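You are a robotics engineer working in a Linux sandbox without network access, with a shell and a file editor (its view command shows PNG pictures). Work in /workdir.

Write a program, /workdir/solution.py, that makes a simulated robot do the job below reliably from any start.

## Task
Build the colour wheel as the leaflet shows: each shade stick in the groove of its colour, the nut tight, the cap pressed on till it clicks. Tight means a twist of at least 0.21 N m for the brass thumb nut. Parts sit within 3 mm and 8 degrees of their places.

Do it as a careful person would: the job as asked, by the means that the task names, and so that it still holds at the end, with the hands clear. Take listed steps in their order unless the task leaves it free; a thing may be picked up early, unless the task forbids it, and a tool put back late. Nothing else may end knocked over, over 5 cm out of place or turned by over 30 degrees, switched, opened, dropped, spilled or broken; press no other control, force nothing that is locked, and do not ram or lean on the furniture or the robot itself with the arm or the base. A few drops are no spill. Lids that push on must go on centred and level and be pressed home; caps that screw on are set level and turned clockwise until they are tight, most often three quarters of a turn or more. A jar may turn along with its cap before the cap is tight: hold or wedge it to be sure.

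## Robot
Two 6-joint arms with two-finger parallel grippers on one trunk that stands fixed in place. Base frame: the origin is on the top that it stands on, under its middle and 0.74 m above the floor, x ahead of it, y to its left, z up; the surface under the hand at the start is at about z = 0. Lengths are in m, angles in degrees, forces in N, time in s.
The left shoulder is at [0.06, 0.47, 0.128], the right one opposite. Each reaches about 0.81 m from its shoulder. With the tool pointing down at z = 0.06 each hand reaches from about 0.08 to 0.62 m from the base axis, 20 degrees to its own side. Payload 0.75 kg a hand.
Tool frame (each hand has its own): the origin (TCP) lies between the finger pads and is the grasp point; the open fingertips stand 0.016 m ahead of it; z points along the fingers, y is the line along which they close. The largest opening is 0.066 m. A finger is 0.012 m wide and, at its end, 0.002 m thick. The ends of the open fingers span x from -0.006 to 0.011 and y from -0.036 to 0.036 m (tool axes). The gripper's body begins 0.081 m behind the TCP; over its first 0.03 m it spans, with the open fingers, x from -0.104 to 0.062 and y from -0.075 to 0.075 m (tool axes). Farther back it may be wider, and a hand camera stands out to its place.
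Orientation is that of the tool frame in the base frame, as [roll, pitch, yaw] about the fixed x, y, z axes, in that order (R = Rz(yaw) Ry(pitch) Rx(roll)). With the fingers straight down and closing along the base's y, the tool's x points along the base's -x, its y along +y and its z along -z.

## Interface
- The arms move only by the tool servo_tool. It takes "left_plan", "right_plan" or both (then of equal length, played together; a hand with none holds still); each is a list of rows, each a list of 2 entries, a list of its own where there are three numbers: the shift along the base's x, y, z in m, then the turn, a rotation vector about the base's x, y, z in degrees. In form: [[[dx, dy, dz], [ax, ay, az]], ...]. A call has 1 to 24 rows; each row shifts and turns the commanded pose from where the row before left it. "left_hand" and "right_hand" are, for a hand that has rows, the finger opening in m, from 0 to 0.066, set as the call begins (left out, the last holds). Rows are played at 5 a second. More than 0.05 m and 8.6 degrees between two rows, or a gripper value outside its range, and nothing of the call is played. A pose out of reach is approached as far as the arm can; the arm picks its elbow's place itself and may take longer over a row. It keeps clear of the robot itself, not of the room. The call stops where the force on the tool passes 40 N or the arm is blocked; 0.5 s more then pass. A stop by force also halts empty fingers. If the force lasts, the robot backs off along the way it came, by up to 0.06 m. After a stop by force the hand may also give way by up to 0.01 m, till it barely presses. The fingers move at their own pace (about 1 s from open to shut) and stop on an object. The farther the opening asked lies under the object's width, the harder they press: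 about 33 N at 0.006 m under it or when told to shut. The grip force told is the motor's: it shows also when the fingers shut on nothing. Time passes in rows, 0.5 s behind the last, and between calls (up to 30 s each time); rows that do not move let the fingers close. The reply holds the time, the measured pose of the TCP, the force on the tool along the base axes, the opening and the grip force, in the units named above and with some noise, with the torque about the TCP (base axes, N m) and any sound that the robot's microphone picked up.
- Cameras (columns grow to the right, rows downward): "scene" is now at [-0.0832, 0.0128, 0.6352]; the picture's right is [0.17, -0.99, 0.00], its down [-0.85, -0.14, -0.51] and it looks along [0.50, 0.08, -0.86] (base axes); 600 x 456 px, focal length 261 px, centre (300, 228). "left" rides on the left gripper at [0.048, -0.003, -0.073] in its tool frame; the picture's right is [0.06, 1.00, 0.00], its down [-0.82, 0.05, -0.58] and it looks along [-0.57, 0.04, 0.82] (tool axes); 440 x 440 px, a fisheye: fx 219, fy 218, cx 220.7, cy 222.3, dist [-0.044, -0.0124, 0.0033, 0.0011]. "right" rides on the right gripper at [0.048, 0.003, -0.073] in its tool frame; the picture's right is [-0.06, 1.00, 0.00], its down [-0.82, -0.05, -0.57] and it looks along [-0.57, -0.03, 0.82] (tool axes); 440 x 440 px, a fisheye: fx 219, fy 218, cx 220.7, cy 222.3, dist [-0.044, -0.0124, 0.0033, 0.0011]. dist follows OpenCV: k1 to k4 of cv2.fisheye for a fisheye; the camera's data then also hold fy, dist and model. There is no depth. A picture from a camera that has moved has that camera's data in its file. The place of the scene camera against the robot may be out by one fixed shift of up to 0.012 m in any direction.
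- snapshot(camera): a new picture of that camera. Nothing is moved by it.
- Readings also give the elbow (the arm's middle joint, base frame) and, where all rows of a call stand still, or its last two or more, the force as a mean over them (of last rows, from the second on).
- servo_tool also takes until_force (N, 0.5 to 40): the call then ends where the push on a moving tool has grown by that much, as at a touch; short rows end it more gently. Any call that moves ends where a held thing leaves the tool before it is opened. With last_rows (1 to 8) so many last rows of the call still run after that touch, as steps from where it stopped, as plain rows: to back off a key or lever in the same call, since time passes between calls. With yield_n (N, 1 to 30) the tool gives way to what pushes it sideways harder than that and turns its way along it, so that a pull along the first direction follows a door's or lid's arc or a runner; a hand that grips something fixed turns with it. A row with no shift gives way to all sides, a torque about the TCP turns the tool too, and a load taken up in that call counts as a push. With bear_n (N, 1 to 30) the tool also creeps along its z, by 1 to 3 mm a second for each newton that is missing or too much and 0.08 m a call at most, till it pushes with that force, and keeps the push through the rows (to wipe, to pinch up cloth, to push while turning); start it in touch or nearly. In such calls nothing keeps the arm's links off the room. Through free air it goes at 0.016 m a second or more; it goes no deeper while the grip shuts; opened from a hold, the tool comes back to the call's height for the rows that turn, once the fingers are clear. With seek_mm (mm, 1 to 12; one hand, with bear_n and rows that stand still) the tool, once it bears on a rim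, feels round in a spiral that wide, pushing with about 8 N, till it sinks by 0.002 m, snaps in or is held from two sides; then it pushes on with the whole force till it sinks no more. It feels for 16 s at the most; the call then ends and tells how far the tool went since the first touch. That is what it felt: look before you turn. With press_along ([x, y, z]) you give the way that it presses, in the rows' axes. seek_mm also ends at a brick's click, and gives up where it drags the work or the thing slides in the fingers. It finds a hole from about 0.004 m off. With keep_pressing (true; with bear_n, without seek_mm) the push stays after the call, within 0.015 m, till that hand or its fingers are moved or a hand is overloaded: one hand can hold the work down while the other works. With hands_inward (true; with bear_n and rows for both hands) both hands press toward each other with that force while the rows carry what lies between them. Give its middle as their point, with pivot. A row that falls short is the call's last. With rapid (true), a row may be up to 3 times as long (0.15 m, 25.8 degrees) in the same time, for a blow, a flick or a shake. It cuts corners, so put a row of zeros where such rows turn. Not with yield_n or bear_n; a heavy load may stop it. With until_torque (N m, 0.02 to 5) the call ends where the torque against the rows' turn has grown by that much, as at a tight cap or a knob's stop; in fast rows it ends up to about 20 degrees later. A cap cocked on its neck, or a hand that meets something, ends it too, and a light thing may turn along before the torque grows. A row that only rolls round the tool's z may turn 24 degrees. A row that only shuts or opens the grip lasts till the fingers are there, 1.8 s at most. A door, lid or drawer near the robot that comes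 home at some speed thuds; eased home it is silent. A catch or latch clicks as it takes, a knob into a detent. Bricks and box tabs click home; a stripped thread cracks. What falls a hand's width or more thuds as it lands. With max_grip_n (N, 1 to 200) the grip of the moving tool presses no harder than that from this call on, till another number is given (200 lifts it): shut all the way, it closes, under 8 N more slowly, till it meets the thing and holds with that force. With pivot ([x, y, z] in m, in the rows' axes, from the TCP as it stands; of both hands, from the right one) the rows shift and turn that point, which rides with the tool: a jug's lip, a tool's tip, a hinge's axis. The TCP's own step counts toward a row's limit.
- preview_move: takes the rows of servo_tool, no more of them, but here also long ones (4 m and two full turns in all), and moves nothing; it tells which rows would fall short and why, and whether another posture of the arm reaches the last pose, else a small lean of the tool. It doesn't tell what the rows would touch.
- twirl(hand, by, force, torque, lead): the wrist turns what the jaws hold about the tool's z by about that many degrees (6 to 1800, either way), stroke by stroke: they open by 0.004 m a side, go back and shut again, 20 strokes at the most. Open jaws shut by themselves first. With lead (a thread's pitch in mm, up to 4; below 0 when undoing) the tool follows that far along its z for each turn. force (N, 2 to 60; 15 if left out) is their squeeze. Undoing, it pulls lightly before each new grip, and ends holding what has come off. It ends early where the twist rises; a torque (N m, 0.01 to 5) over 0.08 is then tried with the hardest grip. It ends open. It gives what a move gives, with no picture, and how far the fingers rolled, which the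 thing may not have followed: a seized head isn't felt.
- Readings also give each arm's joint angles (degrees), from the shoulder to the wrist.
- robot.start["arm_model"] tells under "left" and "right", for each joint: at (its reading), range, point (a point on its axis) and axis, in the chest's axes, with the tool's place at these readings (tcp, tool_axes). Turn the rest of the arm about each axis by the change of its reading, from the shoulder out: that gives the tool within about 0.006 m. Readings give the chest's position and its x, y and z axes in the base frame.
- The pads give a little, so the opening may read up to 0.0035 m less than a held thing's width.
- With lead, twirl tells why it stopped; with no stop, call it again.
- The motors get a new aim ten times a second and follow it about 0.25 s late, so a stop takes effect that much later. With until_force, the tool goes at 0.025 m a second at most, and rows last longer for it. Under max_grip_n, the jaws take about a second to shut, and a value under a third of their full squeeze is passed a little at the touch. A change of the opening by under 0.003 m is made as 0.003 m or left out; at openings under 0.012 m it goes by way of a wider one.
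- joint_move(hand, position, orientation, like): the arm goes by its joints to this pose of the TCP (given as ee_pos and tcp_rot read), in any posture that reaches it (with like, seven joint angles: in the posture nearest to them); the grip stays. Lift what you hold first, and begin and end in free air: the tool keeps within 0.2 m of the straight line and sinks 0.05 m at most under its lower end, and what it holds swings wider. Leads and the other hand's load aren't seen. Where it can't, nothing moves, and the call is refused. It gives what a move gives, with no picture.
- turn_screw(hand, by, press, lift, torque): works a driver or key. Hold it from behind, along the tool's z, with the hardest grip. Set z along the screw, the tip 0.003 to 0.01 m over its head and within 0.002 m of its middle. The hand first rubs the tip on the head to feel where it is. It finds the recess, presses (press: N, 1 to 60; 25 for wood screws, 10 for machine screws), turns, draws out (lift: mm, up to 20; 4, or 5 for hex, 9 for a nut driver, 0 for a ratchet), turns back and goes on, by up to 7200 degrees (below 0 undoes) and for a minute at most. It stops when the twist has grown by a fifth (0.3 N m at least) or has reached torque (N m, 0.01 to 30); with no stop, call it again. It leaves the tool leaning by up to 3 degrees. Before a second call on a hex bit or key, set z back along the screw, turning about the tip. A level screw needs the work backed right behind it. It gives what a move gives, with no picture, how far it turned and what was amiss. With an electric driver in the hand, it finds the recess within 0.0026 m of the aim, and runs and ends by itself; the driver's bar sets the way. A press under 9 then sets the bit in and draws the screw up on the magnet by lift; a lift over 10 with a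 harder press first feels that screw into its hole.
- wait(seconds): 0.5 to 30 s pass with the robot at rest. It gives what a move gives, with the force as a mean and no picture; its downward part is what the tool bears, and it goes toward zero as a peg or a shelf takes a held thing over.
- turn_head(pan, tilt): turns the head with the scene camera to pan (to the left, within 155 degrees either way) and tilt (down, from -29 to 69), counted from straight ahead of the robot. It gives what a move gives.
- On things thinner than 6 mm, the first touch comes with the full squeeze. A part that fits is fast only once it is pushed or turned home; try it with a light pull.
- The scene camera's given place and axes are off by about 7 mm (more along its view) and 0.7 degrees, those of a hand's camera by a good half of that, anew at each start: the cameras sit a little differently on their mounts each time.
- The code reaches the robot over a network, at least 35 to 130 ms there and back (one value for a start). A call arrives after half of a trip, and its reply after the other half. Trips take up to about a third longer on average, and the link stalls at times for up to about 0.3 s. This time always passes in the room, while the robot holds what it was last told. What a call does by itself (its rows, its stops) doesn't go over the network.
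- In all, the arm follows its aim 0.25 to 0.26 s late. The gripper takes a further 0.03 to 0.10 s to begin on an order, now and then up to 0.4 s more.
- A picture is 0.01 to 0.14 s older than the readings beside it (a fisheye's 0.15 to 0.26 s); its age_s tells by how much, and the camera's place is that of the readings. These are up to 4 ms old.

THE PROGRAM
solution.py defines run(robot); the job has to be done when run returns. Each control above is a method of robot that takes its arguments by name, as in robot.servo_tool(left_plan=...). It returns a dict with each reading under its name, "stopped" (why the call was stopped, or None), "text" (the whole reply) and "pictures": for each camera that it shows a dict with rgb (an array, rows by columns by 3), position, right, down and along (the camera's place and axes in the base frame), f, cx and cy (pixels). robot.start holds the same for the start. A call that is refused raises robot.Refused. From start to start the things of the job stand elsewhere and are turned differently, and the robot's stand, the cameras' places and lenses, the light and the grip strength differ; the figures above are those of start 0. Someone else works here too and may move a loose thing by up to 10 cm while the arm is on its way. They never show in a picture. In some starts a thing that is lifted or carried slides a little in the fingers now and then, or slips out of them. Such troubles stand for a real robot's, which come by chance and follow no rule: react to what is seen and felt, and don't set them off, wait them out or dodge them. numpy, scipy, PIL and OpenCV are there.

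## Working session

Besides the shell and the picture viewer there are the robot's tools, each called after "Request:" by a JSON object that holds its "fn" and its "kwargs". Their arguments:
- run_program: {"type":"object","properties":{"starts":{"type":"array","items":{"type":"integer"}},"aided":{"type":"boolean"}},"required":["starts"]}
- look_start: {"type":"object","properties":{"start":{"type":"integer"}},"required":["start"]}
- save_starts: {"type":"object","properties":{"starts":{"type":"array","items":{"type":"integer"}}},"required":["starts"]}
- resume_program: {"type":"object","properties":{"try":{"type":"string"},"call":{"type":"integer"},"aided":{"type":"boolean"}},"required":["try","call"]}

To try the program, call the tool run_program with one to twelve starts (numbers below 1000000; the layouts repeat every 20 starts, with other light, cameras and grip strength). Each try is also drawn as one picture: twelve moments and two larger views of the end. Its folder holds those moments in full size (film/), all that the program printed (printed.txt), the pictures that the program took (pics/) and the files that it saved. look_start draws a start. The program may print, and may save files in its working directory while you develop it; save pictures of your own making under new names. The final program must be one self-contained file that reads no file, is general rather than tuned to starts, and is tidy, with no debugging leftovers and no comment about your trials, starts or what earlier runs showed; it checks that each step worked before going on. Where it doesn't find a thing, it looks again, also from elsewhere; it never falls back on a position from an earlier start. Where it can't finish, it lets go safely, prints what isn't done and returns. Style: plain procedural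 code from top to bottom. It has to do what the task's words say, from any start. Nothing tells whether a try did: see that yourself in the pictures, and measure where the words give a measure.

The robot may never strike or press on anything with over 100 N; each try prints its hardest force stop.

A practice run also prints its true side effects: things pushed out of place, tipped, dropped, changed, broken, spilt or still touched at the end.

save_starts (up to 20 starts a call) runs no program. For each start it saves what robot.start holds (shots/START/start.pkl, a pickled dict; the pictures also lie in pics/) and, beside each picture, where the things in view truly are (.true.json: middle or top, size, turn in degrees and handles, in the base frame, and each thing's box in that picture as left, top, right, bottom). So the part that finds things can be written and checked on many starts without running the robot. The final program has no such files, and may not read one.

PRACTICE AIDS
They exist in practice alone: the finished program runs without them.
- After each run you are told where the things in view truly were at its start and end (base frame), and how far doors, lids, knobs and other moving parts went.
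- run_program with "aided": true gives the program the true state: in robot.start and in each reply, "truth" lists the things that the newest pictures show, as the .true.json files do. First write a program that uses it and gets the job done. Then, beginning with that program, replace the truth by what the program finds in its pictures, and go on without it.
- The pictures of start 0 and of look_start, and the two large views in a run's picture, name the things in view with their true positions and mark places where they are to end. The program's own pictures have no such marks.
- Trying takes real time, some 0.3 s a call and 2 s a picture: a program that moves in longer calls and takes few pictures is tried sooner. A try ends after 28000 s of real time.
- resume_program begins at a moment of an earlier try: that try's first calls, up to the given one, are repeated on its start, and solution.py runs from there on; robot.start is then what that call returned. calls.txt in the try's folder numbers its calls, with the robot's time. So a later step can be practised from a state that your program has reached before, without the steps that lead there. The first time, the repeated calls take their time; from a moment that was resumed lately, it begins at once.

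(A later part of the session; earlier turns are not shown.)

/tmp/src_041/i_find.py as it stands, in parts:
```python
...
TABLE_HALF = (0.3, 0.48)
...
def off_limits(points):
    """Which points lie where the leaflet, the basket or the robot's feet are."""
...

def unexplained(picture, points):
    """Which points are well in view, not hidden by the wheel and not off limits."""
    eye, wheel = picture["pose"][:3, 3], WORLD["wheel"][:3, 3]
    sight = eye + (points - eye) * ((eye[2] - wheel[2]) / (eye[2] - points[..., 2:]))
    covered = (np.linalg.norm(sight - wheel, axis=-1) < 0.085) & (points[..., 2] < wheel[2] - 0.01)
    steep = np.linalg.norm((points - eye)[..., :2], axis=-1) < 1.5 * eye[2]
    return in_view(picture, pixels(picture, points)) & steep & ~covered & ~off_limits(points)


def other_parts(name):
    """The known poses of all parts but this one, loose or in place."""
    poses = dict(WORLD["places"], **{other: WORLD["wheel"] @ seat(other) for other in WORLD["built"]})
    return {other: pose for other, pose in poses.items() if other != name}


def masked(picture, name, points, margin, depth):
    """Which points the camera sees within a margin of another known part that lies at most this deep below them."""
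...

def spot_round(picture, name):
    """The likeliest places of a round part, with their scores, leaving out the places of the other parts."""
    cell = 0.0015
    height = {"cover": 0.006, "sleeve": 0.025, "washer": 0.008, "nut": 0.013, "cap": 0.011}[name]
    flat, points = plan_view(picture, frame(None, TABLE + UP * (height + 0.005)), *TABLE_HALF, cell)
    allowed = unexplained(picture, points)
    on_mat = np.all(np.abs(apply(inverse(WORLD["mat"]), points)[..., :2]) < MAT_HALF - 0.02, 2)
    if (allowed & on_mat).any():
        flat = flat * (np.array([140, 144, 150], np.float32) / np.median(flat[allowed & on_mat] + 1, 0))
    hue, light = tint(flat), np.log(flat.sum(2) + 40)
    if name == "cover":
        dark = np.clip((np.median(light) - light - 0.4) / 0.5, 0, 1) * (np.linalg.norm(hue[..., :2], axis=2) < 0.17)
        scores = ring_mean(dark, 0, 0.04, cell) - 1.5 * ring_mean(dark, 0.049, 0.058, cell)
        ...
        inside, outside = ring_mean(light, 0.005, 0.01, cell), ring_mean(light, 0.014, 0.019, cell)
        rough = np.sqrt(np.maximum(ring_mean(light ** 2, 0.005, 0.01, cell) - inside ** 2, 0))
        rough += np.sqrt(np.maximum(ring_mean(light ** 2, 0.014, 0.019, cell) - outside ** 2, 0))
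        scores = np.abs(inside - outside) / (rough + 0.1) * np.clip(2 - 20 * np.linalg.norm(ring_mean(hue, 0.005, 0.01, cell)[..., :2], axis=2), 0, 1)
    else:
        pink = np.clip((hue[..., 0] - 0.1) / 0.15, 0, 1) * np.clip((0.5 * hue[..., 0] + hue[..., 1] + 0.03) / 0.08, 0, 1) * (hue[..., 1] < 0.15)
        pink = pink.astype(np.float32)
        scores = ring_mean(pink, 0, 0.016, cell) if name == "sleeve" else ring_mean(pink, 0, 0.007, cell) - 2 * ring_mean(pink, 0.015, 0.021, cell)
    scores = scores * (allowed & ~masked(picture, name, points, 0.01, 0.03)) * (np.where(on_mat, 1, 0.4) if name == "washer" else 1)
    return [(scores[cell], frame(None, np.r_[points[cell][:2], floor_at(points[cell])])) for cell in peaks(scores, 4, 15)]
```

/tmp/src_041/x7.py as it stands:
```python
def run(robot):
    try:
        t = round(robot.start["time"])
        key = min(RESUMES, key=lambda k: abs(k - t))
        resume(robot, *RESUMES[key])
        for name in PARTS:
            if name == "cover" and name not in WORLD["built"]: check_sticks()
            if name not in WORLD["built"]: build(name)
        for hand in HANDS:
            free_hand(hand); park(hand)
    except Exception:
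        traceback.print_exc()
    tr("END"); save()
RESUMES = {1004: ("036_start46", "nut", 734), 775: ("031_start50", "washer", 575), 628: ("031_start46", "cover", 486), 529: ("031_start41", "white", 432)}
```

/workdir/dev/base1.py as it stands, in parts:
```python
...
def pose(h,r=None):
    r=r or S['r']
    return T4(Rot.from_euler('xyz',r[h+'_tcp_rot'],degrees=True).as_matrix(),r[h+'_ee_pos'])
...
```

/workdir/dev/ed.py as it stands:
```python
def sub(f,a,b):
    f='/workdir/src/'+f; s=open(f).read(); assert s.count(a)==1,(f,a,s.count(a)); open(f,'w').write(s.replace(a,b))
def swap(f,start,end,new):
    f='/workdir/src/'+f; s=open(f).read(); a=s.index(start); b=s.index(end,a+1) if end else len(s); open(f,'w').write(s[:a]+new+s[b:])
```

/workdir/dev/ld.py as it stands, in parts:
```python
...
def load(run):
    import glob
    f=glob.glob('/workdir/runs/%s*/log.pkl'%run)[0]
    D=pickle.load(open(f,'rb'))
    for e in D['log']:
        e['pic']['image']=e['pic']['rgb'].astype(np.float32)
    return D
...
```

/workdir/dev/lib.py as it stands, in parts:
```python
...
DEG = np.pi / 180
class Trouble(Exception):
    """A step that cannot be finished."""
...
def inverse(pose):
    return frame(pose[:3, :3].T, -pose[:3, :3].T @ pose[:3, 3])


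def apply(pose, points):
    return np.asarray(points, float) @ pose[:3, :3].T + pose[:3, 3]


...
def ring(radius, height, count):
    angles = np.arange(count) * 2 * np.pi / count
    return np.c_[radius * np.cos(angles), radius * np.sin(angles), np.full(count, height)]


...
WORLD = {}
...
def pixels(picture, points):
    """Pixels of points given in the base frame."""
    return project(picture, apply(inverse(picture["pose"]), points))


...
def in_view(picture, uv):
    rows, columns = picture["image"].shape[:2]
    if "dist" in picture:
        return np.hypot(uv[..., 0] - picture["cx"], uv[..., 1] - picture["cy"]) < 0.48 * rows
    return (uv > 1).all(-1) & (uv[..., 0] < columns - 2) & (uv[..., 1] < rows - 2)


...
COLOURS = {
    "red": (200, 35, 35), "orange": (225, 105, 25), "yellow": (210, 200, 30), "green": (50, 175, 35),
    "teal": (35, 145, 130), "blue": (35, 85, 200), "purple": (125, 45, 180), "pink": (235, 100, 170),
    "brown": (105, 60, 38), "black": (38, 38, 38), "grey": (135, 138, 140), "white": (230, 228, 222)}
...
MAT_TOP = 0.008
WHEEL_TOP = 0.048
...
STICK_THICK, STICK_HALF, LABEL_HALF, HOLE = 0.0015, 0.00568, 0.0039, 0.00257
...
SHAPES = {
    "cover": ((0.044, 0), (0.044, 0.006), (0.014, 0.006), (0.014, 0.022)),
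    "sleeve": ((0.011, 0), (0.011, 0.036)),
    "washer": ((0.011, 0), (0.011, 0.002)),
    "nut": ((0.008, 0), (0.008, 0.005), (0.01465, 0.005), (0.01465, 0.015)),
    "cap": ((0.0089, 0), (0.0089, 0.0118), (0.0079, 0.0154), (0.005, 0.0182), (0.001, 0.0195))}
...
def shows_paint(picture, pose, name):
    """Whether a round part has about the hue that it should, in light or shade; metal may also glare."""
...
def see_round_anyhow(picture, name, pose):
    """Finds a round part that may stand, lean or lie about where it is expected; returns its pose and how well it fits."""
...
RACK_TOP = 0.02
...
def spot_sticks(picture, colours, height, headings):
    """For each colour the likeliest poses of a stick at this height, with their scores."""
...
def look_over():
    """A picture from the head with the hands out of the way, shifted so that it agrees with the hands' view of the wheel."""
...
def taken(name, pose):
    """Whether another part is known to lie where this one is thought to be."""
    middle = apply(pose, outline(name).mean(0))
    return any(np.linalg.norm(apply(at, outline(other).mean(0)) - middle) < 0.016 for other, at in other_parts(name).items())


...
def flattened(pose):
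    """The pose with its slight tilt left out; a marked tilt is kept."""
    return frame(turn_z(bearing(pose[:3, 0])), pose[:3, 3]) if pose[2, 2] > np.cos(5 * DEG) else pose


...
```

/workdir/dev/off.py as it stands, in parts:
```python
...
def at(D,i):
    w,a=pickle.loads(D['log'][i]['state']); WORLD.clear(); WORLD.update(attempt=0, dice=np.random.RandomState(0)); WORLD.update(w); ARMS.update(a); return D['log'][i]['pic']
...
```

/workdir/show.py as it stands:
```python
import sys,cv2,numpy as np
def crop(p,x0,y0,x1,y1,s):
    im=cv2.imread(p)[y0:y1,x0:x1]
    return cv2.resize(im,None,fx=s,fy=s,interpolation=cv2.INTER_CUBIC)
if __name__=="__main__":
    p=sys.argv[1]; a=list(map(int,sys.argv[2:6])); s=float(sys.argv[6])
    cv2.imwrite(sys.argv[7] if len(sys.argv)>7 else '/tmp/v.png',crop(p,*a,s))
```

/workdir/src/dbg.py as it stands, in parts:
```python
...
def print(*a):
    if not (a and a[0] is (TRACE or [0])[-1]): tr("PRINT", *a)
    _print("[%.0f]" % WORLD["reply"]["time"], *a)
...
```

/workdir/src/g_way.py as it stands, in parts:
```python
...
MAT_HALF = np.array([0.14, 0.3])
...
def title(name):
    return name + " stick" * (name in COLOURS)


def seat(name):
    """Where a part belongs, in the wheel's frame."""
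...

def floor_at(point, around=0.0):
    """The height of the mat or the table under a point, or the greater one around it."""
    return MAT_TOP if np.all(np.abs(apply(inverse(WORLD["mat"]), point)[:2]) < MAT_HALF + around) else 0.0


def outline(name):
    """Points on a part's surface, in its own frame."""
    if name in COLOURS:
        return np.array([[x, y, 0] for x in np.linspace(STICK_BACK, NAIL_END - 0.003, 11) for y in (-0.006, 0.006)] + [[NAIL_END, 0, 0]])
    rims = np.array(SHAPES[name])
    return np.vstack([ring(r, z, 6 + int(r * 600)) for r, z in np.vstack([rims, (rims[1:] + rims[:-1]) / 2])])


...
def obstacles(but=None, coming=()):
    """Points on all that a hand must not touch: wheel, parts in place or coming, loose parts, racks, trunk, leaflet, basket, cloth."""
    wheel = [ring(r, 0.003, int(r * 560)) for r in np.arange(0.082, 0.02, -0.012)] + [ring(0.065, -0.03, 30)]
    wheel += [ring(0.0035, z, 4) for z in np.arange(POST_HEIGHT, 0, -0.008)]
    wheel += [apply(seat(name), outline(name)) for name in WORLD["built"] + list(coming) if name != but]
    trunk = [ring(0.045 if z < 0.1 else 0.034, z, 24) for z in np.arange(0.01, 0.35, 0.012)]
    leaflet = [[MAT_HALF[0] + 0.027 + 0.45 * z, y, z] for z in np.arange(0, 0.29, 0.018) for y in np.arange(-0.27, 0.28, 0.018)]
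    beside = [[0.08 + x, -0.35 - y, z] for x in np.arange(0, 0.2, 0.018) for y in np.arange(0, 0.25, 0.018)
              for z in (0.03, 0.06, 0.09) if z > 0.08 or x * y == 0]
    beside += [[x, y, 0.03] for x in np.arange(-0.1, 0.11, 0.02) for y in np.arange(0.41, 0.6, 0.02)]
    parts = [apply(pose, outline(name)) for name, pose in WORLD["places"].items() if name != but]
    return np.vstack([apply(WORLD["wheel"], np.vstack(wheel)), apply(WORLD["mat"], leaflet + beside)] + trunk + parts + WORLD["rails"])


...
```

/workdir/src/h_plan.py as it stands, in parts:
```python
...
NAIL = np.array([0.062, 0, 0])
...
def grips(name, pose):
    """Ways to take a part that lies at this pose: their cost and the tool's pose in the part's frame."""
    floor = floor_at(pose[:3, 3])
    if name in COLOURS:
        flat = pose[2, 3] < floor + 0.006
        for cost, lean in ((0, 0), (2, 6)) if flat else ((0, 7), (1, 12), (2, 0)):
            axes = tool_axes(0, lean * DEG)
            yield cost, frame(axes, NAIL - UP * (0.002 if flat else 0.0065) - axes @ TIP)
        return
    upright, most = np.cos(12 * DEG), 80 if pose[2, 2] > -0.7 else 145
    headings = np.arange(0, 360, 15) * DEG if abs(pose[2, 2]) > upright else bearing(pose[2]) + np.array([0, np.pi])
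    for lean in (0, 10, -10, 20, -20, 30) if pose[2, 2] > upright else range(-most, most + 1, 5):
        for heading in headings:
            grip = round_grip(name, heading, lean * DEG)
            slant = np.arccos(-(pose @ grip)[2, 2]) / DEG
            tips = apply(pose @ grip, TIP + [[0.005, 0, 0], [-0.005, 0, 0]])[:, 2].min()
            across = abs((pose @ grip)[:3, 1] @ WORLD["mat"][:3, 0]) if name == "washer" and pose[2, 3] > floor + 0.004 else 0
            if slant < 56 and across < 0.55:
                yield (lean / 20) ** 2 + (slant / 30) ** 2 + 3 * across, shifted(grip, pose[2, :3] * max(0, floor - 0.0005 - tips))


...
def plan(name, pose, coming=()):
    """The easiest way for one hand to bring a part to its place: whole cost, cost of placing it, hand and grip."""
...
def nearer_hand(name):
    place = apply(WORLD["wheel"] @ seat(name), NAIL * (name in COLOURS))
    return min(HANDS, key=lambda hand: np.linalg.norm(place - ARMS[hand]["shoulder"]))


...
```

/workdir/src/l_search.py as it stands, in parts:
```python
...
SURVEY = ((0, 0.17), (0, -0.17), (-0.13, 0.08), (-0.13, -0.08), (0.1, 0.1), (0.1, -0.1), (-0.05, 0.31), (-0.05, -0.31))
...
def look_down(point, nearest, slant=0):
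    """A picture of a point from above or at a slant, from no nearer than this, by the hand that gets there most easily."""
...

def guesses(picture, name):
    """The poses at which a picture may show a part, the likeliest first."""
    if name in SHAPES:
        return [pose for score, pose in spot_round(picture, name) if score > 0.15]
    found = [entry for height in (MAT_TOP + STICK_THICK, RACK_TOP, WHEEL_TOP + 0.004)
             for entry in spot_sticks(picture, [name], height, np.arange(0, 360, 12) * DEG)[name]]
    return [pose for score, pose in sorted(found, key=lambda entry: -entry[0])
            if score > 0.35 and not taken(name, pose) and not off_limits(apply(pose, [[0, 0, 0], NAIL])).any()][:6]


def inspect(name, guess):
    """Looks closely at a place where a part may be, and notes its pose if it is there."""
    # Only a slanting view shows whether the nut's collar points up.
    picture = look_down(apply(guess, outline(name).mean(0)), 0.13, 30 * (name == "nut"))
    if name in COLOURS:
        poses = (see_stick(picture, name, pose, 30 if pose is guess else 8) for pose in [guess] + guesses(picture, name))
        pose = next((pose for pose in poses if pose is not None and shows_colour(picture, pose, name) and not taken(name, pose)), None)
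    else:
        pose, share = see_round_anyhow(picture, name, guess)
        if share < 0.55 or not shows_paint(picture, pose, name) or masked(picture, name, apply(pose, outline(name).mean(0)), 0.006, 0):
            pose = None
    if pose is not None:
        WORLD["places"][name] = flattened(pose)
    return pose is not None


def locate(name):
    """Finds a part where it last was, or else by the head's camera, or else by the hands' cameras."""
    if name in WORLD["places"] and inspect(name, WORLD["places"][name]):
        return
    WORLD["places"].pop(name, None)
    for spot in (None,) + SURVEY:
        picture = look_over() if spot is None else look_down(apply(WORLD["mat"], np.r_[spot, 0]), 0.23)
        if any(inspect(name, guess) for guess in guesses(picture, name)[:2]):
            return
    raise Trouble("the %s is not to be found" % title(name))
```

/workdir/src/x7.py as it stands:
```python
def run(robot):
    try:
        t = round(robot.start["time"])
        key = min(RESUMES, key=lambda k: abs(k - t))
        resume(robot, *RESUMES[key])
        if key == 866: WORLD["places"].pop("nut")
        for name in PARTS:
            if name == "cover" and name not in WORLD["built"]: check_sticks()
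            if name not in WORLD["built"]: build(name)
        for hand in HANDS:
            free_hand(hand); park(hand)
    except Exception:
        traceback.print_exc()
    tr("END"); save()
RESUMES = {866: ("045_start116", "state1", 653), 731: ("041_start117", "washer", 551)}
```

View /workdir/runs/048_start117/film.png

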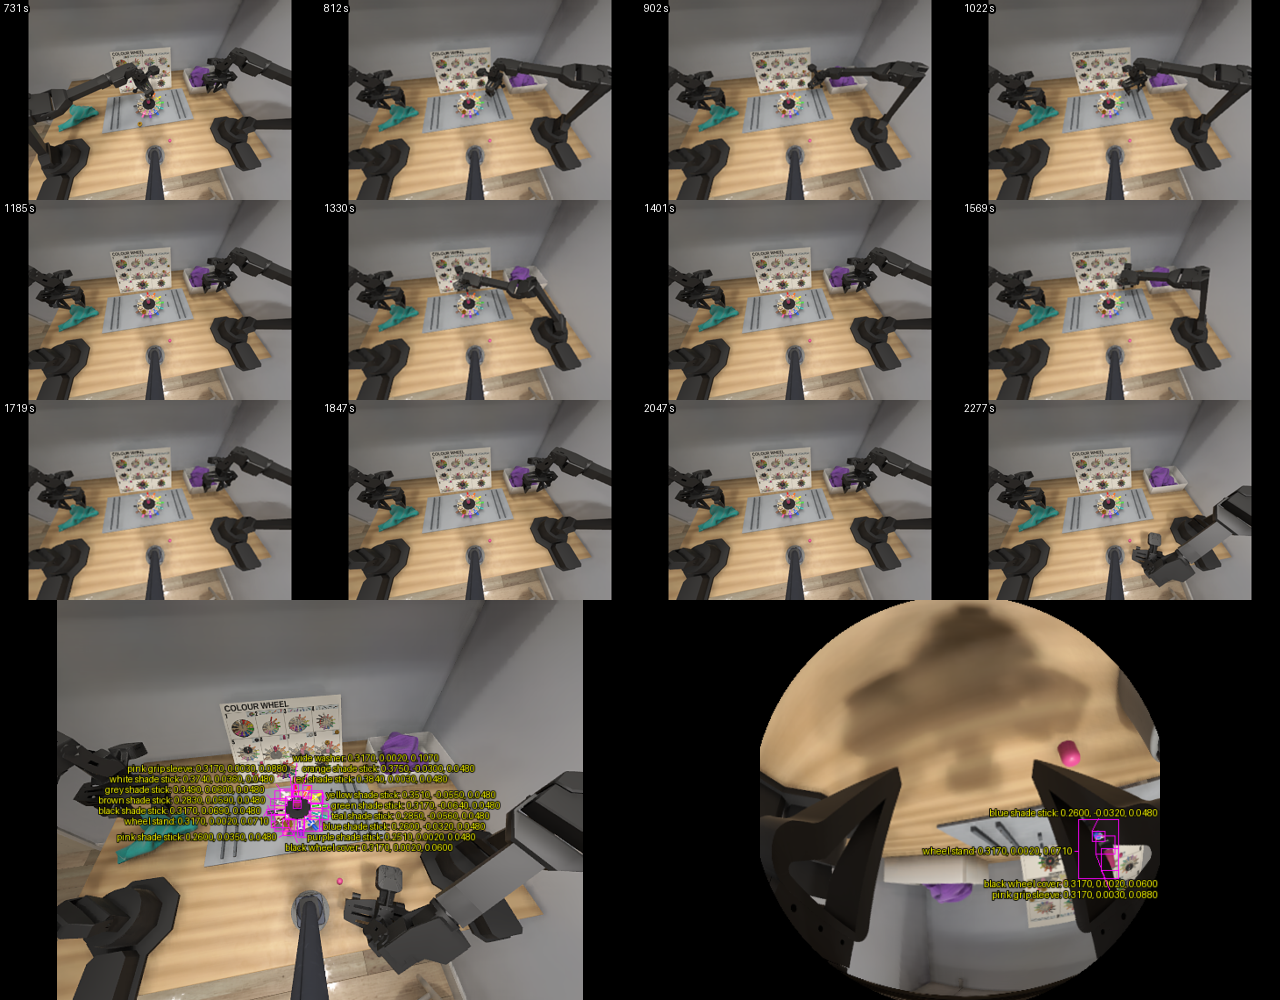

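```bash
cd /workdir && awk -F'[][]' '$2>=899 && $2<975' runs/048_start117/trace.txt | grep -v "step err" | cut -c1-170 | head -50; grep "INSPECT.*True" runs/048_start117/trace.txt; cat dev/show.py
```

```text
[904]   travel right [ 389.8 -116.1  150.1] [-180.    15.  -132.9] err [ 0.9 -0.3  0.7] [-0.1 -0.  -0. ] F [-8.6 -9.6 -5.6]
[904] look 24 right call 635
[908]   travel right [ 240. -340.  230.] [180.   0. 180.] err [-0.  -0.7 -1.1] [-0.2  0.2 -0.1] F [5.9 4.  3.1]
[911]   travel left [219.5 122.1  78.9] [180.   30.  114.6] err [-0.1  0.5  0.2] [-0.1  0.   0.1] F [-0.7  3.6  2.8]
[911] look 25 left call 638
[911]    anyhow nut [213.5 125.   20.9] [ 179.8   -0.  -180. ] 0.34 False
[911]   INSPECT nut [224.5 109.5   8. ] [0. 0. 0.] False
[918]   travel left [240. 340. 230.] [180.   0. 180.] err [1.6 0.2 0.5] [-0.1  0.1  0. ] F [ 0.1 -1.1 -7.8]
[921]   travel right [332.3 -86.9  96.4] [-180.    30.  -125.3] err [1.1 0.5 1.2] [ 0.2 -0.2  0.2] F [-5.6 -8.4  0.7]
[921] look 26 right call 641
[921]    anyhow nut [339.3 -69.2  19. ] [  -0.5   86.2 -179.5] 0.37 False
[921]   INSPECT nut [350.5 -60.    8. ] [0. 0. 0.] False
[927]   travel right [ 240. -340.  230.] [180.   0. 180.] err [ 0.7 -1.6  0.7] [-0.1 -0.  -0.3] F [-0.4  0.5 -7.4]
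[930]   travel left [291.2 308.7 157.9] [180. -10. 145.] err [-0.4  0.1  0.1] [0.1 0.3 0.2] F [-8.7  3.9 -4.3]
[930] look 27 left call 644
[934]   travel left [426.4 345.6  70.9] [180.   30.  161.2] err [-0.3 -0.7  0.5] [-0.1  0.  -0.3] F [1.9 0.  5.3]
[934] look 28 left call 647
[934]    anyhow nut [451.7 331.6  14.8] [-180.    -0.1  180. ] 0.28 True
[934]   INSPECT nut [439.  340.5   0. ] [0. 0. 0.] False
[941]   travel left [285.2  74.4 101.4] [180.   30.  119.6] err [ 0.7 -1.2  0.3] [-0.3  0.   0.2] F [-5.2 10.  -1.7]
[941] look 29 left call 650
[941]    anyhow nut [309.2  30.8  20.1] [   0.4   85.4 -150.5] 0.58 True
[941]   INSPECT nut [301.  45.   8.] [0. 0. 0.] True
[941] PLAN nut inf inf None None
[941] PRINT Trouble with the nut: no hand can bring the nut to its place.
[949]   travel left [240. 340. 230.] [180.   0. 180.] err [ 1.9 -0.9 -0.1] [0.  0.2 0. ] F [ 1.1 -1.6 -6.8]
[949] look 30 scene call 654
[955]   travel right [320.2   6.  176.9] [-180.    15.  -118.6] err [1.2 0.5 0.6] [ 0.2 -0.4  0.2] F [ -7.9 -13.2  -3.9]
[955] look 31 right call 656
[955]    wheel [ 0.   0.4 -0.3] [-0.1 -0.1 -0. ] 128
[955]    see nut None at None share 0.36
[955]    misplaced nut [inf inf inf inf]
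[959]   travel right [ 240. -340.  230.] [180.   0. 180.] err [-0.3 -1.1 -0.1] [ 0.   0.1 -0.1] F [6.7 5.  3.6]
[962]   travel left [295.4  33.3 113.1] [180.   15.  148.9] err [ 0.2 -1.1  0.6] [-0.  -0.2  0.1] F [-6.7 12.3 -1.1]
[962] look 32 left call 659
[962]    anyhow nut [306.6  53.1  27.1] [179.5  76.8  30.4] 0.41 True
[962]   INSPECT nut [309.2  30.8  20.1] [   0.4   85.4 -150.5] False
[969]   travel left [240. 340. 230.] [180.   0. 180.] err [-0.6 -1.2  0. ] [0.  0.2 0.2] F [ 5.6 -4.1  2. ]
[969] look 33 scene call 661
[973]   travel left [389.3 460.5  70.9] [-180.    30.  -150.6] err [-0.3  0.1 -0.6] [ 0.2 -0.1 -0.3] F [-0.1  0.8  5.8]
[973] look 34 left call 664
[973]    anyhow nut [414.6 490.7   0.1] [-0.1  0.  -0. ] 0.23 True
[973]   INSPECT nut [401.5 466.5   0. ] [0. 0. 0.] False
[735]   INSPECT nut [193.   76.5   8. ] [0. 0. 0.] True
[941]   INSPECT nut [301.  45.   8.] [0. 0. 0.] True
import sys
from off import *
D=load(sys.argv[1]); s=float(sys.argv[2]); box=list(map(int,sys.argv[3].split(','))); idx=list(map(int,sys.argv[4:]))
ims=[]
for i in idx:
    p=D['log'][i]['pic']; ims.append(bgr(p['image'][box[1]:box[3],box[0]:box[2]],s,'%d %.0f'%(i,D['log'][i]['time'])))
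n=max(1,min(len(ims),1400//ims[0].shape[1])); ims+=[ims[0]*0]*(-len(ims)%n)
cv2.imwrite('/tmp/o.png',np.vstack([np.hstack(ims[k:k+n]) for k in range(0,len(ims),n)]))
```

```bash
cd /workdir/dev && python show.py 048_start117 1.5 0,0,440,440 5 29 31 32 9 15
```

```text
(no output)
```

View /tmp/o.png

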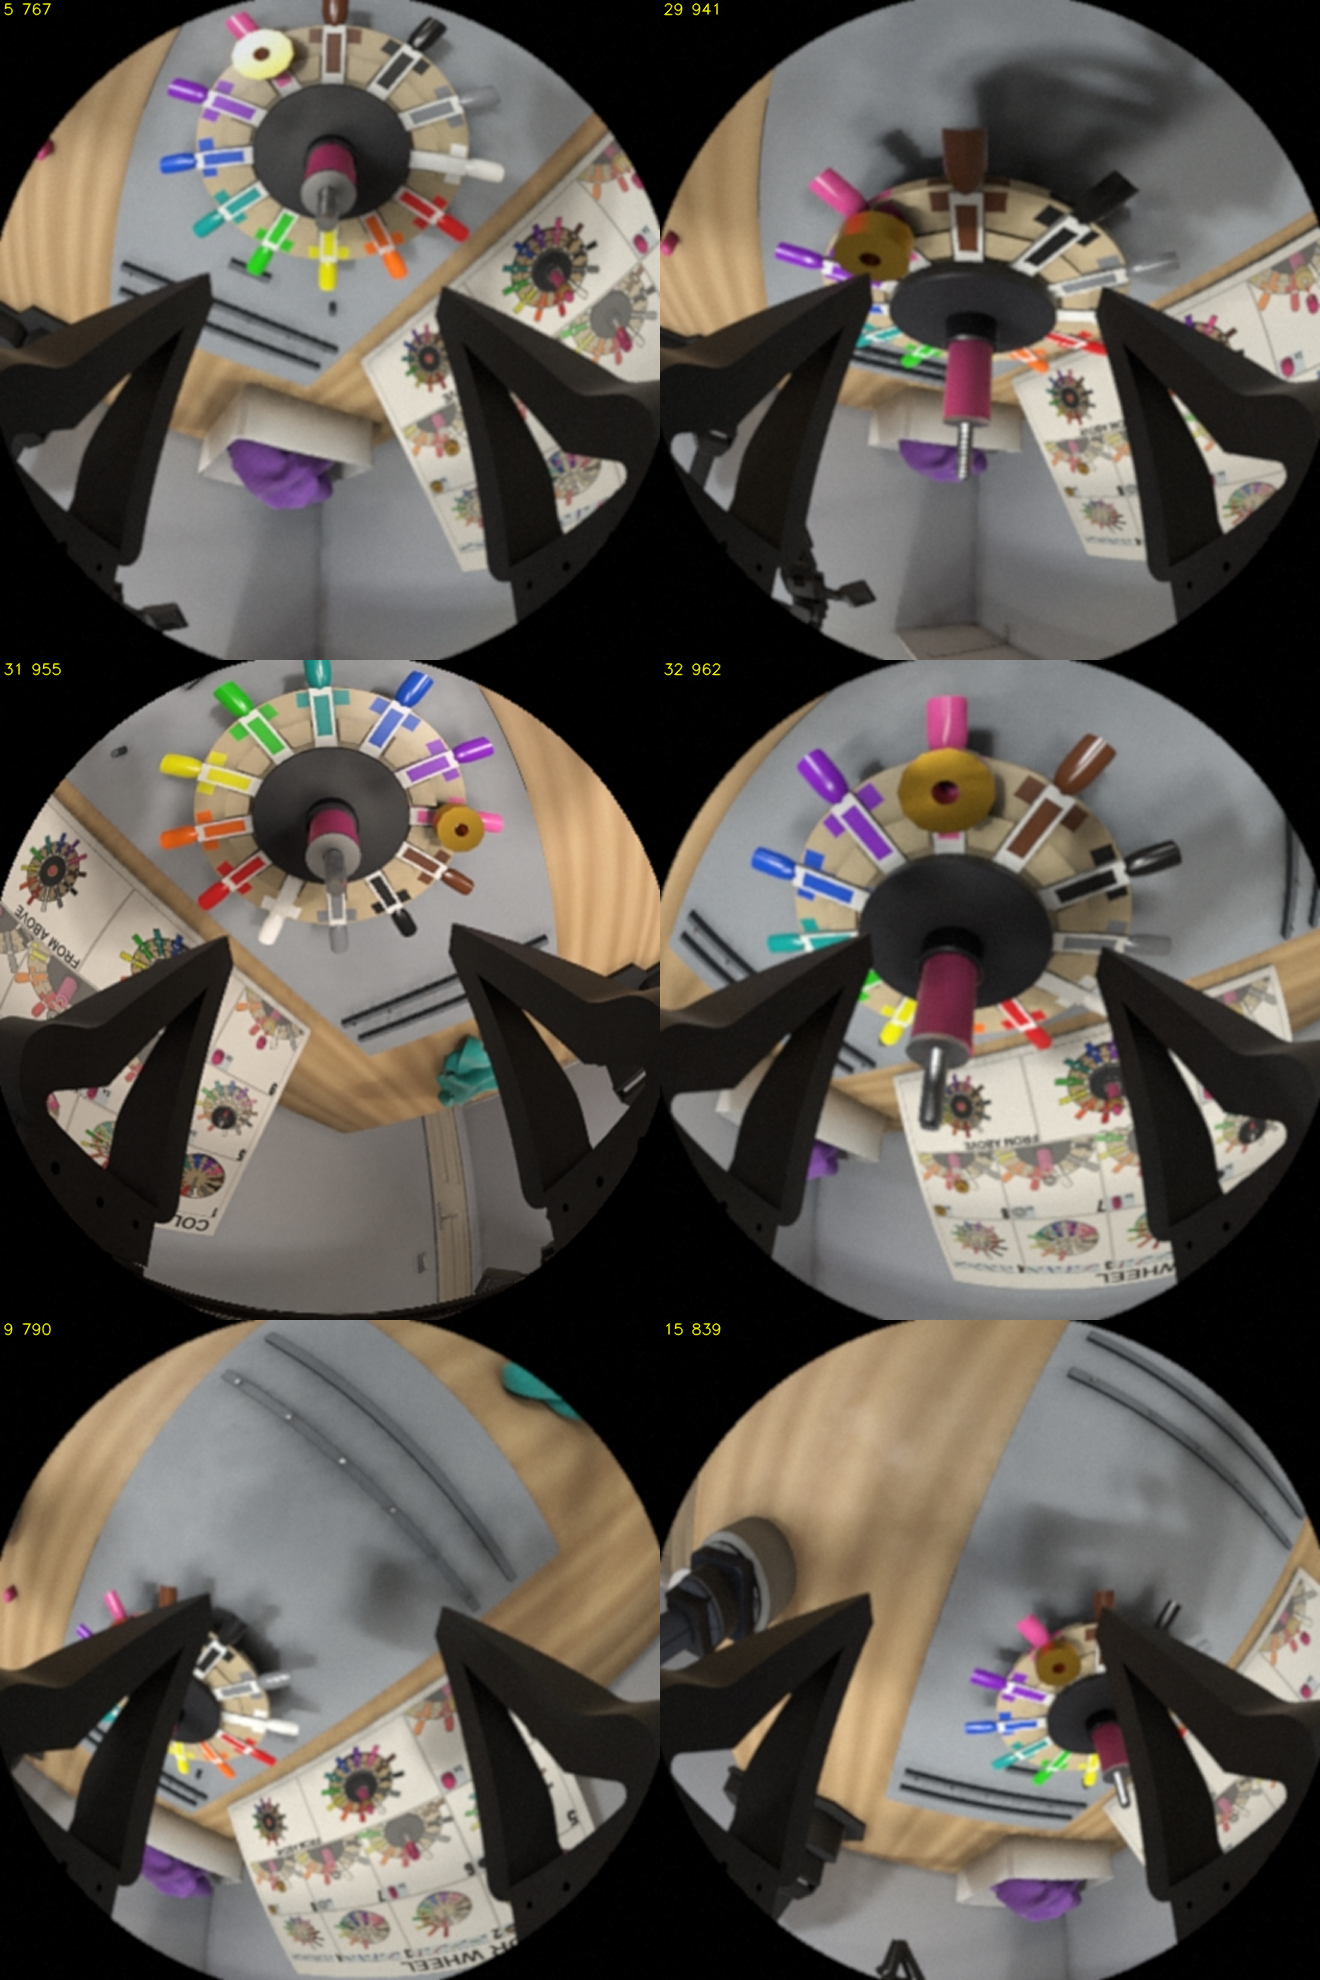

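```bash
cd /workdir && for d in runs/03[0-9]_* runs/04[01]_*; do [ -f $d/printed.txt ] && echo "$d: $(grep -E 'Trouble|Stopped' $d/printed.txt | cut -c1-110 | head -4 | tr '\n' '|')"; done
```

```text
runs/030_start0: 
runs/031_start41: [548] Trouble with the red stick: the wheel is not where it was.|[561] Trouble with the red stick: the wheel is not where it was.|[574] Trouble with the red stick: the wheel is not where it was.|[587] Trouble with the red stick: the wheel is not where it was.|
runs/031_start46: [638] Trouble with the sleeve: the right hand finds no clear way.|[656] Trouble with the sleeve: the right hand finds no clear way.|[673] Trouble with the sleeve: the right hand finds no clear way.|[690] Trouble with the sleeve: the right hand finds no clear way.|
runs/031_start50: [794] Trouble with the nut: no hand can bring the nut to its place.|[813] Trouble with the nut: no hand can bring the nut to its place.|[831] Trouble with the nut: no hand can bring the nut to its place.|[847] Trouble with the nut: no hand can bring the nut to its place.|
runs/031_start53: [512] Trouble with the red stick: the wheel is not where it was.|[524] Trouble with the red stick: the wheel is not where it was.|[536] Trouble with the red stick: the wheel is not where it was.|[548] Trouble with the red stick: the wheel is not where it was.|
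runs/032_start50: [845] Trouble with the nut: the right arm fell short.|[882] Trouble with the nut: the right arm fell short.|[926] Trouble with the nut: the right arm fell short.|[965] Trouble with the nut: the right arm fell short.|
runs/033_start50: 
runs/034_start46: [663] Trouble with the sleeve: the wheel is not where it was.|[667] Trouble with the sleeve: there is no room to set the sleeve down.|[670] Trouble with the sleeve: there is no room to set the sleeve down.|[673] Trouble with the sleeve: there is no room to set the sleeve down.|
runs/035_start46: [652] Trouble with the sleeve: the right hand finds no clear way.|[656] Trouble with the sleeve: the right hand finds no clear way.|[661] Trouble with the sleeve: the right hand finds no clear way.|[666] Trouble with the sleeve: the right hand finds no clear way.|
runs/036_start46: [1070] Trouble with the cap: the cap is not seen in its place.|[1146] Trouble with the cap: the cap is not to be found.|[1219] Trouble with the cap: the cap is not to be found.|[1284] Trouble with the cap: the cap is not to be found.|
runs/037_start46: 
runs/038_start46: 
runs/039_start100: 
runs/039_start102: 
runs/039_start105: [316] Trouble with the teal stick: the teal stick is not where it was.|[620] Trouble with the white stick: the white stick is not where it was.|[651] Trouble with the white stick: no hand can bring the white stick to its place.|[694] Trouble with the white stick: no hand can bring the white stick to its place.|
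runs/039_start108: [671] Trouble with the sleeve: the sleeve is not seen in its place.|
runs/039_start111: [936] Trouble with the nut: the nut is not on the post.|[1152] Trouble with the cap: the cap does not go on.|
runs/039_start114: [544] Trouble with the white stick: the white stick is not where it was.|
runs/040_start101: 
runs/040_start103: [596] Trouble with the cover: the left hand finds no clear way.|[598] Trouble with the cover: the left hand finds no clear way.|[603] Trouble with the cover: the left hand finds no clear way.|[612] Trouble with the cover: the left hand finds no clear way.|
runs/040_start104: [556] Trouble with the white stick: the white stick is not seen in its place.|
runs/040_start106: [632] Trouble with the cover: stopped (left hand): the force on the tool passed its limit at 52 N (the reading|
runs/040_start107: 
runs/040_start109: [805] Trouble with the sleeve: the sleeve is not seen in its place.|
runs/040_start110: 
runs/040_start131: 
runs/041_start112: 
runs/041_start113: [751] Trouble with the washer: the washer is not seen in its place.|
runs/041_start115: [693] Trouble with the washer: a pose is out of the right arm's reach.|[1056] Trouble with the nut: stopped in row 3 (right hand): the held thing left the tool.|[1113] Trouble with the nut: stopped (left hand): the held thing left the tool.|[1170] Trouble with the nut: stopped (left hand): the held thing left the tool.|
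runs/041_start116: 
runs/041_start117: [717] Trouble with the washer: the washer is not in the fingers as it should be.|[750] Trouble with the nut: stopped in row 6 (left hand): the held thing left the tool.|[786] Trouble with the nut: stopped in row 6 (left hand): the held thing left the tool.|[921] Trouble with the nut: the nut is not on the post.|
runs/041_start118: [716] Trouble with the washer: the washer is not seen in its place.|
runs/041_start119: [697] Trouble with the cover: the cover is not seen in its place.|[1113] Trouble with the nut: stopped (right hand): the held thing left the tool.|
runs/041_start123: 
runs/041_start125: 
```

```bash
cd /workdir && grep -l "left the tool" runs/*/printed.txt runs/*/trace.txt 2>/dev/null | tr '\n' ' '; echo; grep -h "thud" runs/*/trace.txt | cut -c1-120 | sort | uniq -c | head; ls runs | wc -l; ls runs | cut -d_ -f2 | sort | uniq -c | sort -k2 | awk '{printf "%s:%s ", $2, $1}'
```

```text
runs/009_start0/printed.txt runs/028_start0/printed.txt runs/041_start115/printed.txt runs/041_start117/printed.txt runs/041_start119/printed.txt runs/042_start117/printed.txt runs/048_start117/printed.txt runs/028_start0/trace.txt runs/041_start115/trace.txt runs/041_start117/trace.txt runs/041_start119/trace.txt runs/042_start117/trace.txt runs/048_start117/trace.txt 
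      1 [756]    ! stopped in row 6 (left hand): the held thing left the tool; the commanded pose is now the measured one ['hear
84
start0:27 start1:1 start100:1 start101:1 start102:1 start103:1 start104:1 start105:1 start106:1 start107:1 start108:1 start109:1 start11:1 start110:1 start111:1 start112:1 start113:1 start114:1 start115:1 start116:4 start117:5 start118:1 start119:1 start123:1 start125:1 start131:1 start23:1 start27:1 start3:1 start31:1 start38:1 start4:1 start41:1 start43:1 start46:6 start5:4 start50:3 start53:1 start7:3 
```

```bash
cd /workdir && python - <<'E'
import glob,re
import numpy as np
# slides in the fingers: change of the held pose between successive looks of the same carry
for f in sorted(glob.glob('runs/0[34]*/trace.txt')):
    last=None; out=[]; name=None
    for l in open(f):
        m=re.search(r'PLAN (\w+)',l)
        if m: name=m.group(1)
        if 'fingers' in l: last=None
        m=re.search(r'held \[([^\]]*)\] \[([^\]]*)\]',l)
        if m:
            v=np.array(m.group(1).split()+m.group(2).split(),float)
            if last is not None:
                d=v-last; d[3:]=(d[3:]+180)%360-180
                if np.linalg.norm(d[:3])>4: out.append('%s%s %.1f'%(l.split()[0],name,np.linalg.norm(d[:3])))
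            last=v
    if out: print(f.split('/')[1], out[:8])
E
```

```text
031_start41 ['[360]pink 4.8', '[401]brown 5.0']
036_start46 ['[1052]cap 5.4']
039_start111 ['[1080]cap 4.6']
040_start101 ['[194]yellow 7.0', '[304]blue 4.7']
040_start106 ['[386]pink 4.8']
040_start107 ['[468]grey 4.8']
040_start109 ['[584]grey 4.9']
040_start110 ['[188]yellow 11.4', '[300]blue 10.4']
041_start112 ['[341]purple 4.6', '[422]brown 5.4']
041_start115 ['[691]washer 4.8']
041_start118 ['[850]washer 5.0']
041_start119 ['[131]red 4.2']
047_start116 ['[930]nut 8.5']
```

```bash
cd /workdir/dev && python - <<'E'
from ed import *
swap('g_way.py','def floor_at','def outline','''def over_wheel(points):
    """Which points lie over the wheel's top."""
    local = apply(inverse(WORLD["wheel"]), points)
    return (np.hypot(local[..., 0], local[..., 1]) < 0.09) & (local[..., 2] > -0.012)


def floor_at(point, around=0.0):
    """The height of the wheel, the mat or the table under a point; the mat counts as that much wider."""
    if over_wheel(point):
        return WHEEL_TOP + STICK_THICK
    return MAT_TOP if np.all(np.abs(apply(inverse(WORLD["mat"]), point)[:2]) < MAT_HALF + around) else 0.0


def handle(name, pose):
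    """The point of a part that the fingers go to."""
    return apply(pose, NAIL * (name in COLOURS))


''')
sub('g_way.py','''    """Points on all that a hand must not touch: wheel, parts in place or coming, loose parts, racks, trunk, leaflet, basket, cloth."""''',
'''    """Points on all that a hand must not touch: wheel, parts in place or coming, loose parts, racks, trunk, leaflet, basket, cloth.
    The part that is to be taken is left out, and so is the wheel's top around it if it lies there."""''')
sub('g_way.py','''    trunk = [ring(0.045''','''    wheel = apply(WORLD["wheel"], np.vstack(wheel))
    if but in WORLD["places"]:
        spot = handle(but, WORLD["places"][but])
        wheel = wheel[(wheel[:, 2] > floor_at(spot) + 0.003) | (np.linalg.norm(wheel - spot, axis=1) > 0.04)]
    trunk = [ring(0.045''')
sub('g_way.py','np.vstack([apply(WORLD["wheel"], np.vstack(wheel)), apply(','np.vstack([wheel, apply(')
sub('h_plan.py','''    floor = floor_at(pose[:3, 3])
    if name in COLOURS:''','''    floor = floor_at(handle(name, pose), 0.01 * (name in COLOURS))
    if name in COLOURS:''')
sub('h_plan.py','''    place = apply(WORLD["wheel"] @ seat(name), NAIL * (name in COLOURS))''','''    place = handle(name, WORLD["wheel"] @ seat(name))''')
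swap('i_find.py','def unexplained','def other_parts','''def behind_wheel(picture, points):
    """Which points the wheel hides from the camera."""
    eye, wheel = picture["pose"][:3, 3], WORLD["wheel"][:3, 3]
    sight = eye + (points - eye) * ((eye[2] - wheel[2]) / (eye[2] - points[..., 2:]))
    return (np.linalg.norm(sight - wheel, axis=-1) < 0.082) & (points[..., 2] < wheel[2] - 0.01)


def unexplained(picture, points):
    """Which points are well in view, not hidden by the wheel and not off limits."""
    eye = picture["pose"][:3, 3]
    steep = np.linalg.norm((points - eye)[..., :2], axis=-1) < 1.5 * eye[2]
    return in_view(picture, pixels(picture, points)) & steep & ~behind_wheel(picture, points) & ~off_limits(points)


''')
sub('i_find.py','''def spot_round(picture, name):
    """The likeliest places of a round part, with their scores, leaving out the places of the other parts."""''','''def spot_round(picture, name, on_wheel=False):
    """The likeliest places of a round part on the table or on the wheel, with their scores, leaving out those of the other parts."""''')
sub('i_find.py','UP * (height + 0.005)), *TABLE_HALF, cell)','UP * (height + (WHEEL_TOP if on_wheel else 0.005))), *TABLE_HALF, cell)')
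sub('i_find.py','''    scores = scores * (allowed & ~masked(picture, name, points, 0.01, 0.03)) * (np.where(on_mat, 1, 0.4) if name == "washer" else 1)''',
'''    allowed &= (over_wheel(points) == on_wheel) & ~masked(picture, name, points, 0.01, 0 if on_wheel else 0.03)
    scores = scores * allowed * (np.where(on_mat, 1, 0.4) if name == "washer" else 1)''')
sub('l_search.py','''def guesses(picture, name):''','''def guesses(picture, name, on_wheel=False):''')
sub('l_search.py','spot_round(picture, name) if','spot_round(picture, name, on_wheel) if')
sub('l_search.py','''        if share < 0.55 or not shows_paint(picture, pose, name) or masked(picture, name, apply(pose, outline(name).mean(0)), 0.006, 0):''',
'''        middle = apply(pose, outline(name).mean(0))
        if share < 0.55 or not shows_paint(picture, pose, name) or masked(picture, name, middle, 0.006, 0) or behind_wheel(picture, middle):''')
swap('l_search.py','def locate',None,'''def locate(name):
    """Finds a part where it last was, or else by the head's camera, or else by the hands' cameras over the wheel and the table."""
    if name in WORLD["places"] and inspect(name, WORLD["places"][name]):
        return
    WORLD["places"].pop(name, None)
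    for spot in [None, WORLD["wheel"][:3, 3]] + [apply(WORLD["mat"], [x, y, 0]) for x, y in SURVEY]:
        on_wheel = spot is not None and bool(over_wheel(spot))
        picture = look_over() if spot is None else look_down(spot, 0.18 if on_wheel else 0.23)
        if any(inspect(name, guess) for guess in guesses(picture, name, on_wheel)[:2]):
            return
    raise Trouble("the %s is not to be found" % title(name))
''')
E
cd /workdir && ./build.sh src/x7.py && cd dev && cat > /tmp/t.py <<'E'
import sys; sys.path.insert(0,'/workdir/dev')
from off import *
np.set_printoptions(precision=1,suppress=True)
D=load('048_start117')
for i in (4,5,31,32,15):
    p=at(D,i); p['image']=p['rgb'].astype(np.float32) if 'rgb' in p else p['image']
    for n in ('nut','cap','washer','sleeve'):
        print(i,n,[(round(float(s),2),(T[:3,3]*1e3).round()) for s,T in spot_round(p,n,True)])
    if i>4:
        g=spot_round(p,'nut',True)[0][1]; T,sh=see_round_anyhow(p,'nut',g); print('   ',T[:3,3]*1e3,T[2,2],sh,shows_paint(p,T,'nut'),masked(p,'nut',apply(T,outline('nut').mean(0)),0.006,0))
        if i==32:
            WORLD['places']['nut']=flattened(T); print(plan('nut',WORLD['places']['nut']))
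E
python /tmp/t.py
```

```text
4 nut [(1.62, array([249.,  48.,  50.])), (0.46, array([273.,  56.,  50.])), (0.43, array([382., -39.,  50.])), (0.36, array([336., -69.,  50.]))]
4 cap [(0.42, array([396.,  11.,  50.])), (0.0, array([310., -75.,  50.])), (0.0, array([336., -82.,  50.])), (0.0, array([309.,  93.,  50.]))]
4 washer [(0.86, array([327.,  35.,  50.])), (0.68, array([367.,  47.,  50.])), (0.66, array([288.,  68.,  50.])), (0.63, array([336., -75.,  50.]))]
4 sleeve [(0.56, array([309.,   9.,  50.])), (0.12, array([379.,   9.,  50.])), (0.07, array([285.,   9.,  50.])), (0.04, array([313., -15.,  50.]))]
5 nut [(0.66, array([369., -70.,  50.])), (0.44, array([279.,  78.,  50.])), (0.41, array([375., -25.,  50.])), (0.3, array([399., -34.,  50.]))]
5 cap [(0.66, array([408.,   9.,  50.])), (0.33, array([376.,   8.,  50.])), (0.25, array([241.,  50.,  50.])), (0.07, array([276.,  30.,  50.]))]
5 washer [(1.06, array([351.,   0.,  50.])), (0.75, array([255.,  41.,  50.])), (0.7, array([301.,  63.,  50.])), (0.63, array([307., -28.,  50.]))]
5 sleeve [(0.31, array([316.,  12.,  50.])), (0.3, array([390.,  12.,  50.])), (0.16, array([366.,  12.,  50.])), (0.08, array([246.,  47.,  50.]))]
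    [349.7 -69.8  60.8] -0.06442827001438103 0.48716417910447757 True False
31 nut [(2.08, array([256.,  42.,  50.])), (0.76, array([364., -66.,  50.])), (0.51, array([367., -27.,  50.])), (0.39, array([393., -46.,  50.]))]
31 cap [(0.65, array([408.,   3.,  50.])), (0.33, array([376.,   3.,  50.])), (0.23, array([238.,  44.,  50.])), (0.12, array([274.,  29.,  50.]))]
31 washer [(1.06, array([351.,   8.,  50.])), (0.92, array([301.,  59.,  50.])), (0.75, array([331.,  59.,  50.])), (0.65, array([273.,  81.,  50.]))]
31 sleeve [(0.33, array([390.,  -1.,  50.])), (0.27, array([315.,  -4.,  50.])), (0.17, array([366.,  -3.,  50.])), (0.06, array([246.,  33.,  50.]))]
    [255.8  41.9  48.5] 0.9999958554803903 0.9354838709677419 True False
32 nut [(2.22, array([258.,  39.,  50.])), (0.78, array([285.,  59.,  50.])), (0.7, array([399.,  44.,  50.])), (0.59, array([351., -70.,  50.]))]
32 cap [(0.52, array([241.,  50.,  50.])), (0.52, array([403.,  12.,  50.])), (0.34, array([370.,   9.,  50.])), (0.08, array([265.,  41.,  50.]))]
32 washer [(0.98, array([369.,  66.,  50.])), (0.83, array([330., -49.,  50.])), (0.79, array([303., -48.,  50.])), (0.77, array([300.,  60.,  50.]))]
32 sleeve [(0.84, array([339., -12.,  50.])), (0.58, array([315.,   0.,  50.])), (0.27, array([339.,  12.,  50.])), (0.24, array([372.,  18.,  50.]))]
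    [256.5  40.7  50.2] 0.9999994953777451 0.8490566037735849 True False
(np.float64(0.6064128654852302), np.float64(0.5120866696653814), 'left', array([[-0.5,  0.9,  0. ,  0. ],
       [ 0.9,  0.5,  0. , -0. ],
       [ 0. ,  0. , -1. ,  0. ],
       [ 0. ,  0. ,  0. ,  1. ]]))
15 nut [(2.16, array([267.,  48.,  50.])), (1.1, array([396.,  32.,  50.])), (0.76, array([352., -73.,  50.])), (0.57, array([243.,  44.,  50.]))]
15 cap [(0.47, array([241.,  50.,  50.])), (0.12, array([408.,  14.,  50.])), (0.0, array([238.,  -3.,  50.])), (0.0, array([343.,  90.,  50.]))]
15 washer [(0.72, array([348.,  30.,  50.])), (0.66, array([262.,   6.,  50.])), (0.63, array([300., -49.,  50.])), (0.62, array([280.,  75.,  50.]))]
15 sleeve [(0.78, array([324.,  -1.,  50.])), (0.48, array([348.,  -7.,  50.])), (0.21, array([331., -31.,  50.])), (0.15, array([300.,   5.,  50.]))]
    [257.7  38.5  47.7] 0.999999892472851 0.8333333333333334 True False
```

```bash
cd /workdir/dev && python - <<'E'
from ed import *
swap('g_way.py','def over_wheel','def handle','''def over_wheel(points, radius=0.09):
    """Which points lie over the wheel's top."""
    local = apply(inverse(WORLD["wheel"]), points)
    return (np.hypot(local[..., 0], local[..., 1]) < radius) & (local[..., 2] > -0.012)


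def floor_at(point, around=0.0):
    """The height of the cover, the wheel, the mat or the table under a point; the mat counts as that much wider."""
    if over_wheel(point):
        radius, thick = SHAPES["cover"][1]
        return WHEEL_TOP + STICK_THICK + thick * ("cover" in WORLD["built"] and over_wheel(point, radius))
    return MAT_TOP if np.all(np.abs(apply(inverse(WORLD["mat"]), point)[:2]) < MAT_HALF + around) else 0.0


''')
swap('l_search.py','def guesses','def inspect','''def guesses(picture, name):
    """The poses on the table or the wheel at which a picture may show a part, the likeliest first."""
    if name in SHAPES:
        found = [entry for on_wheel in (False, True) for entry in spot_round(picture, name, on_wheel) if entry[0] > 0.15 + 0.2 * on_wheel]
    else:
        found = [(score, pose) for height in (MAT_TOP + STICK_THICK, RACK_TOP, WHEEL_TOP + 0.004)
                 for score, pose in spot_sticks(picture, [name], height, np.arange(0, 360, 12) * DEG)[name]
                 if score > 0.35 and not taken(name, pose) and not off_limits(apply(pose, [[0, 0, 0], NAIL])).any()]
    return [pose for _, pose in sorted(found, key=lambda entry: -entry[0])][:6]


''')
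swap('l_search.py','def locate',None,'''def locate(name):
    """Finds a part where it last was, or else by the head's camera, or else by the hands' cameras over the wheel and the table."""
    if name in WORLD["places"] and inspect(name, WORLD["places"][name]):
        return
    WORLD["places"].pop(name, None)
    tried = []
    for spot in [None, WORLD["wheel"][:3, 3]] + [apply(WORLD["mat"], [x, y, 0]) for x, y in SURVEY]:
        picture = look_over() if spot is None else look_down(spot, 0.23 - spot[2])
        for guess in [pose for pose in guesses(picture, name) if all(np.linalg.norm(handle(name, pose) - at) > 0.012 for at in tried)][:3]:
            if inspect(name, guess):
                return
            tried.append(handle(name, guess))
    raise Trouble("the %s is not to be found" % title(name))
''')
E
cd /workdir && ./build.sh src/x7.py && grep -n "call 57[0-9]" runs/048_start117/trace.txt | head -3; sed -n 560,572p runs/048_start117/calls.txt | cut -c1-150
```

```text
20:[762] look 4 scene call 571
22:[767] look 5 left call 573
27:[771] look 6 scene call 575
560 746.2 s snapshot
561 747.1 s joint_move
562 748.2 s wait
563 750.0 s servo_tool
564 751.7 s servo_tool
565 751.8 s snapshot
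566 754.2 s servo_tool
567 756.4 s servo_tool
568 757.1 s joint_move
569 757.9 s joint_move
570 761.5 s servo_tool
571 761.6 s snapshot
572 766.9 s servo_tool
```

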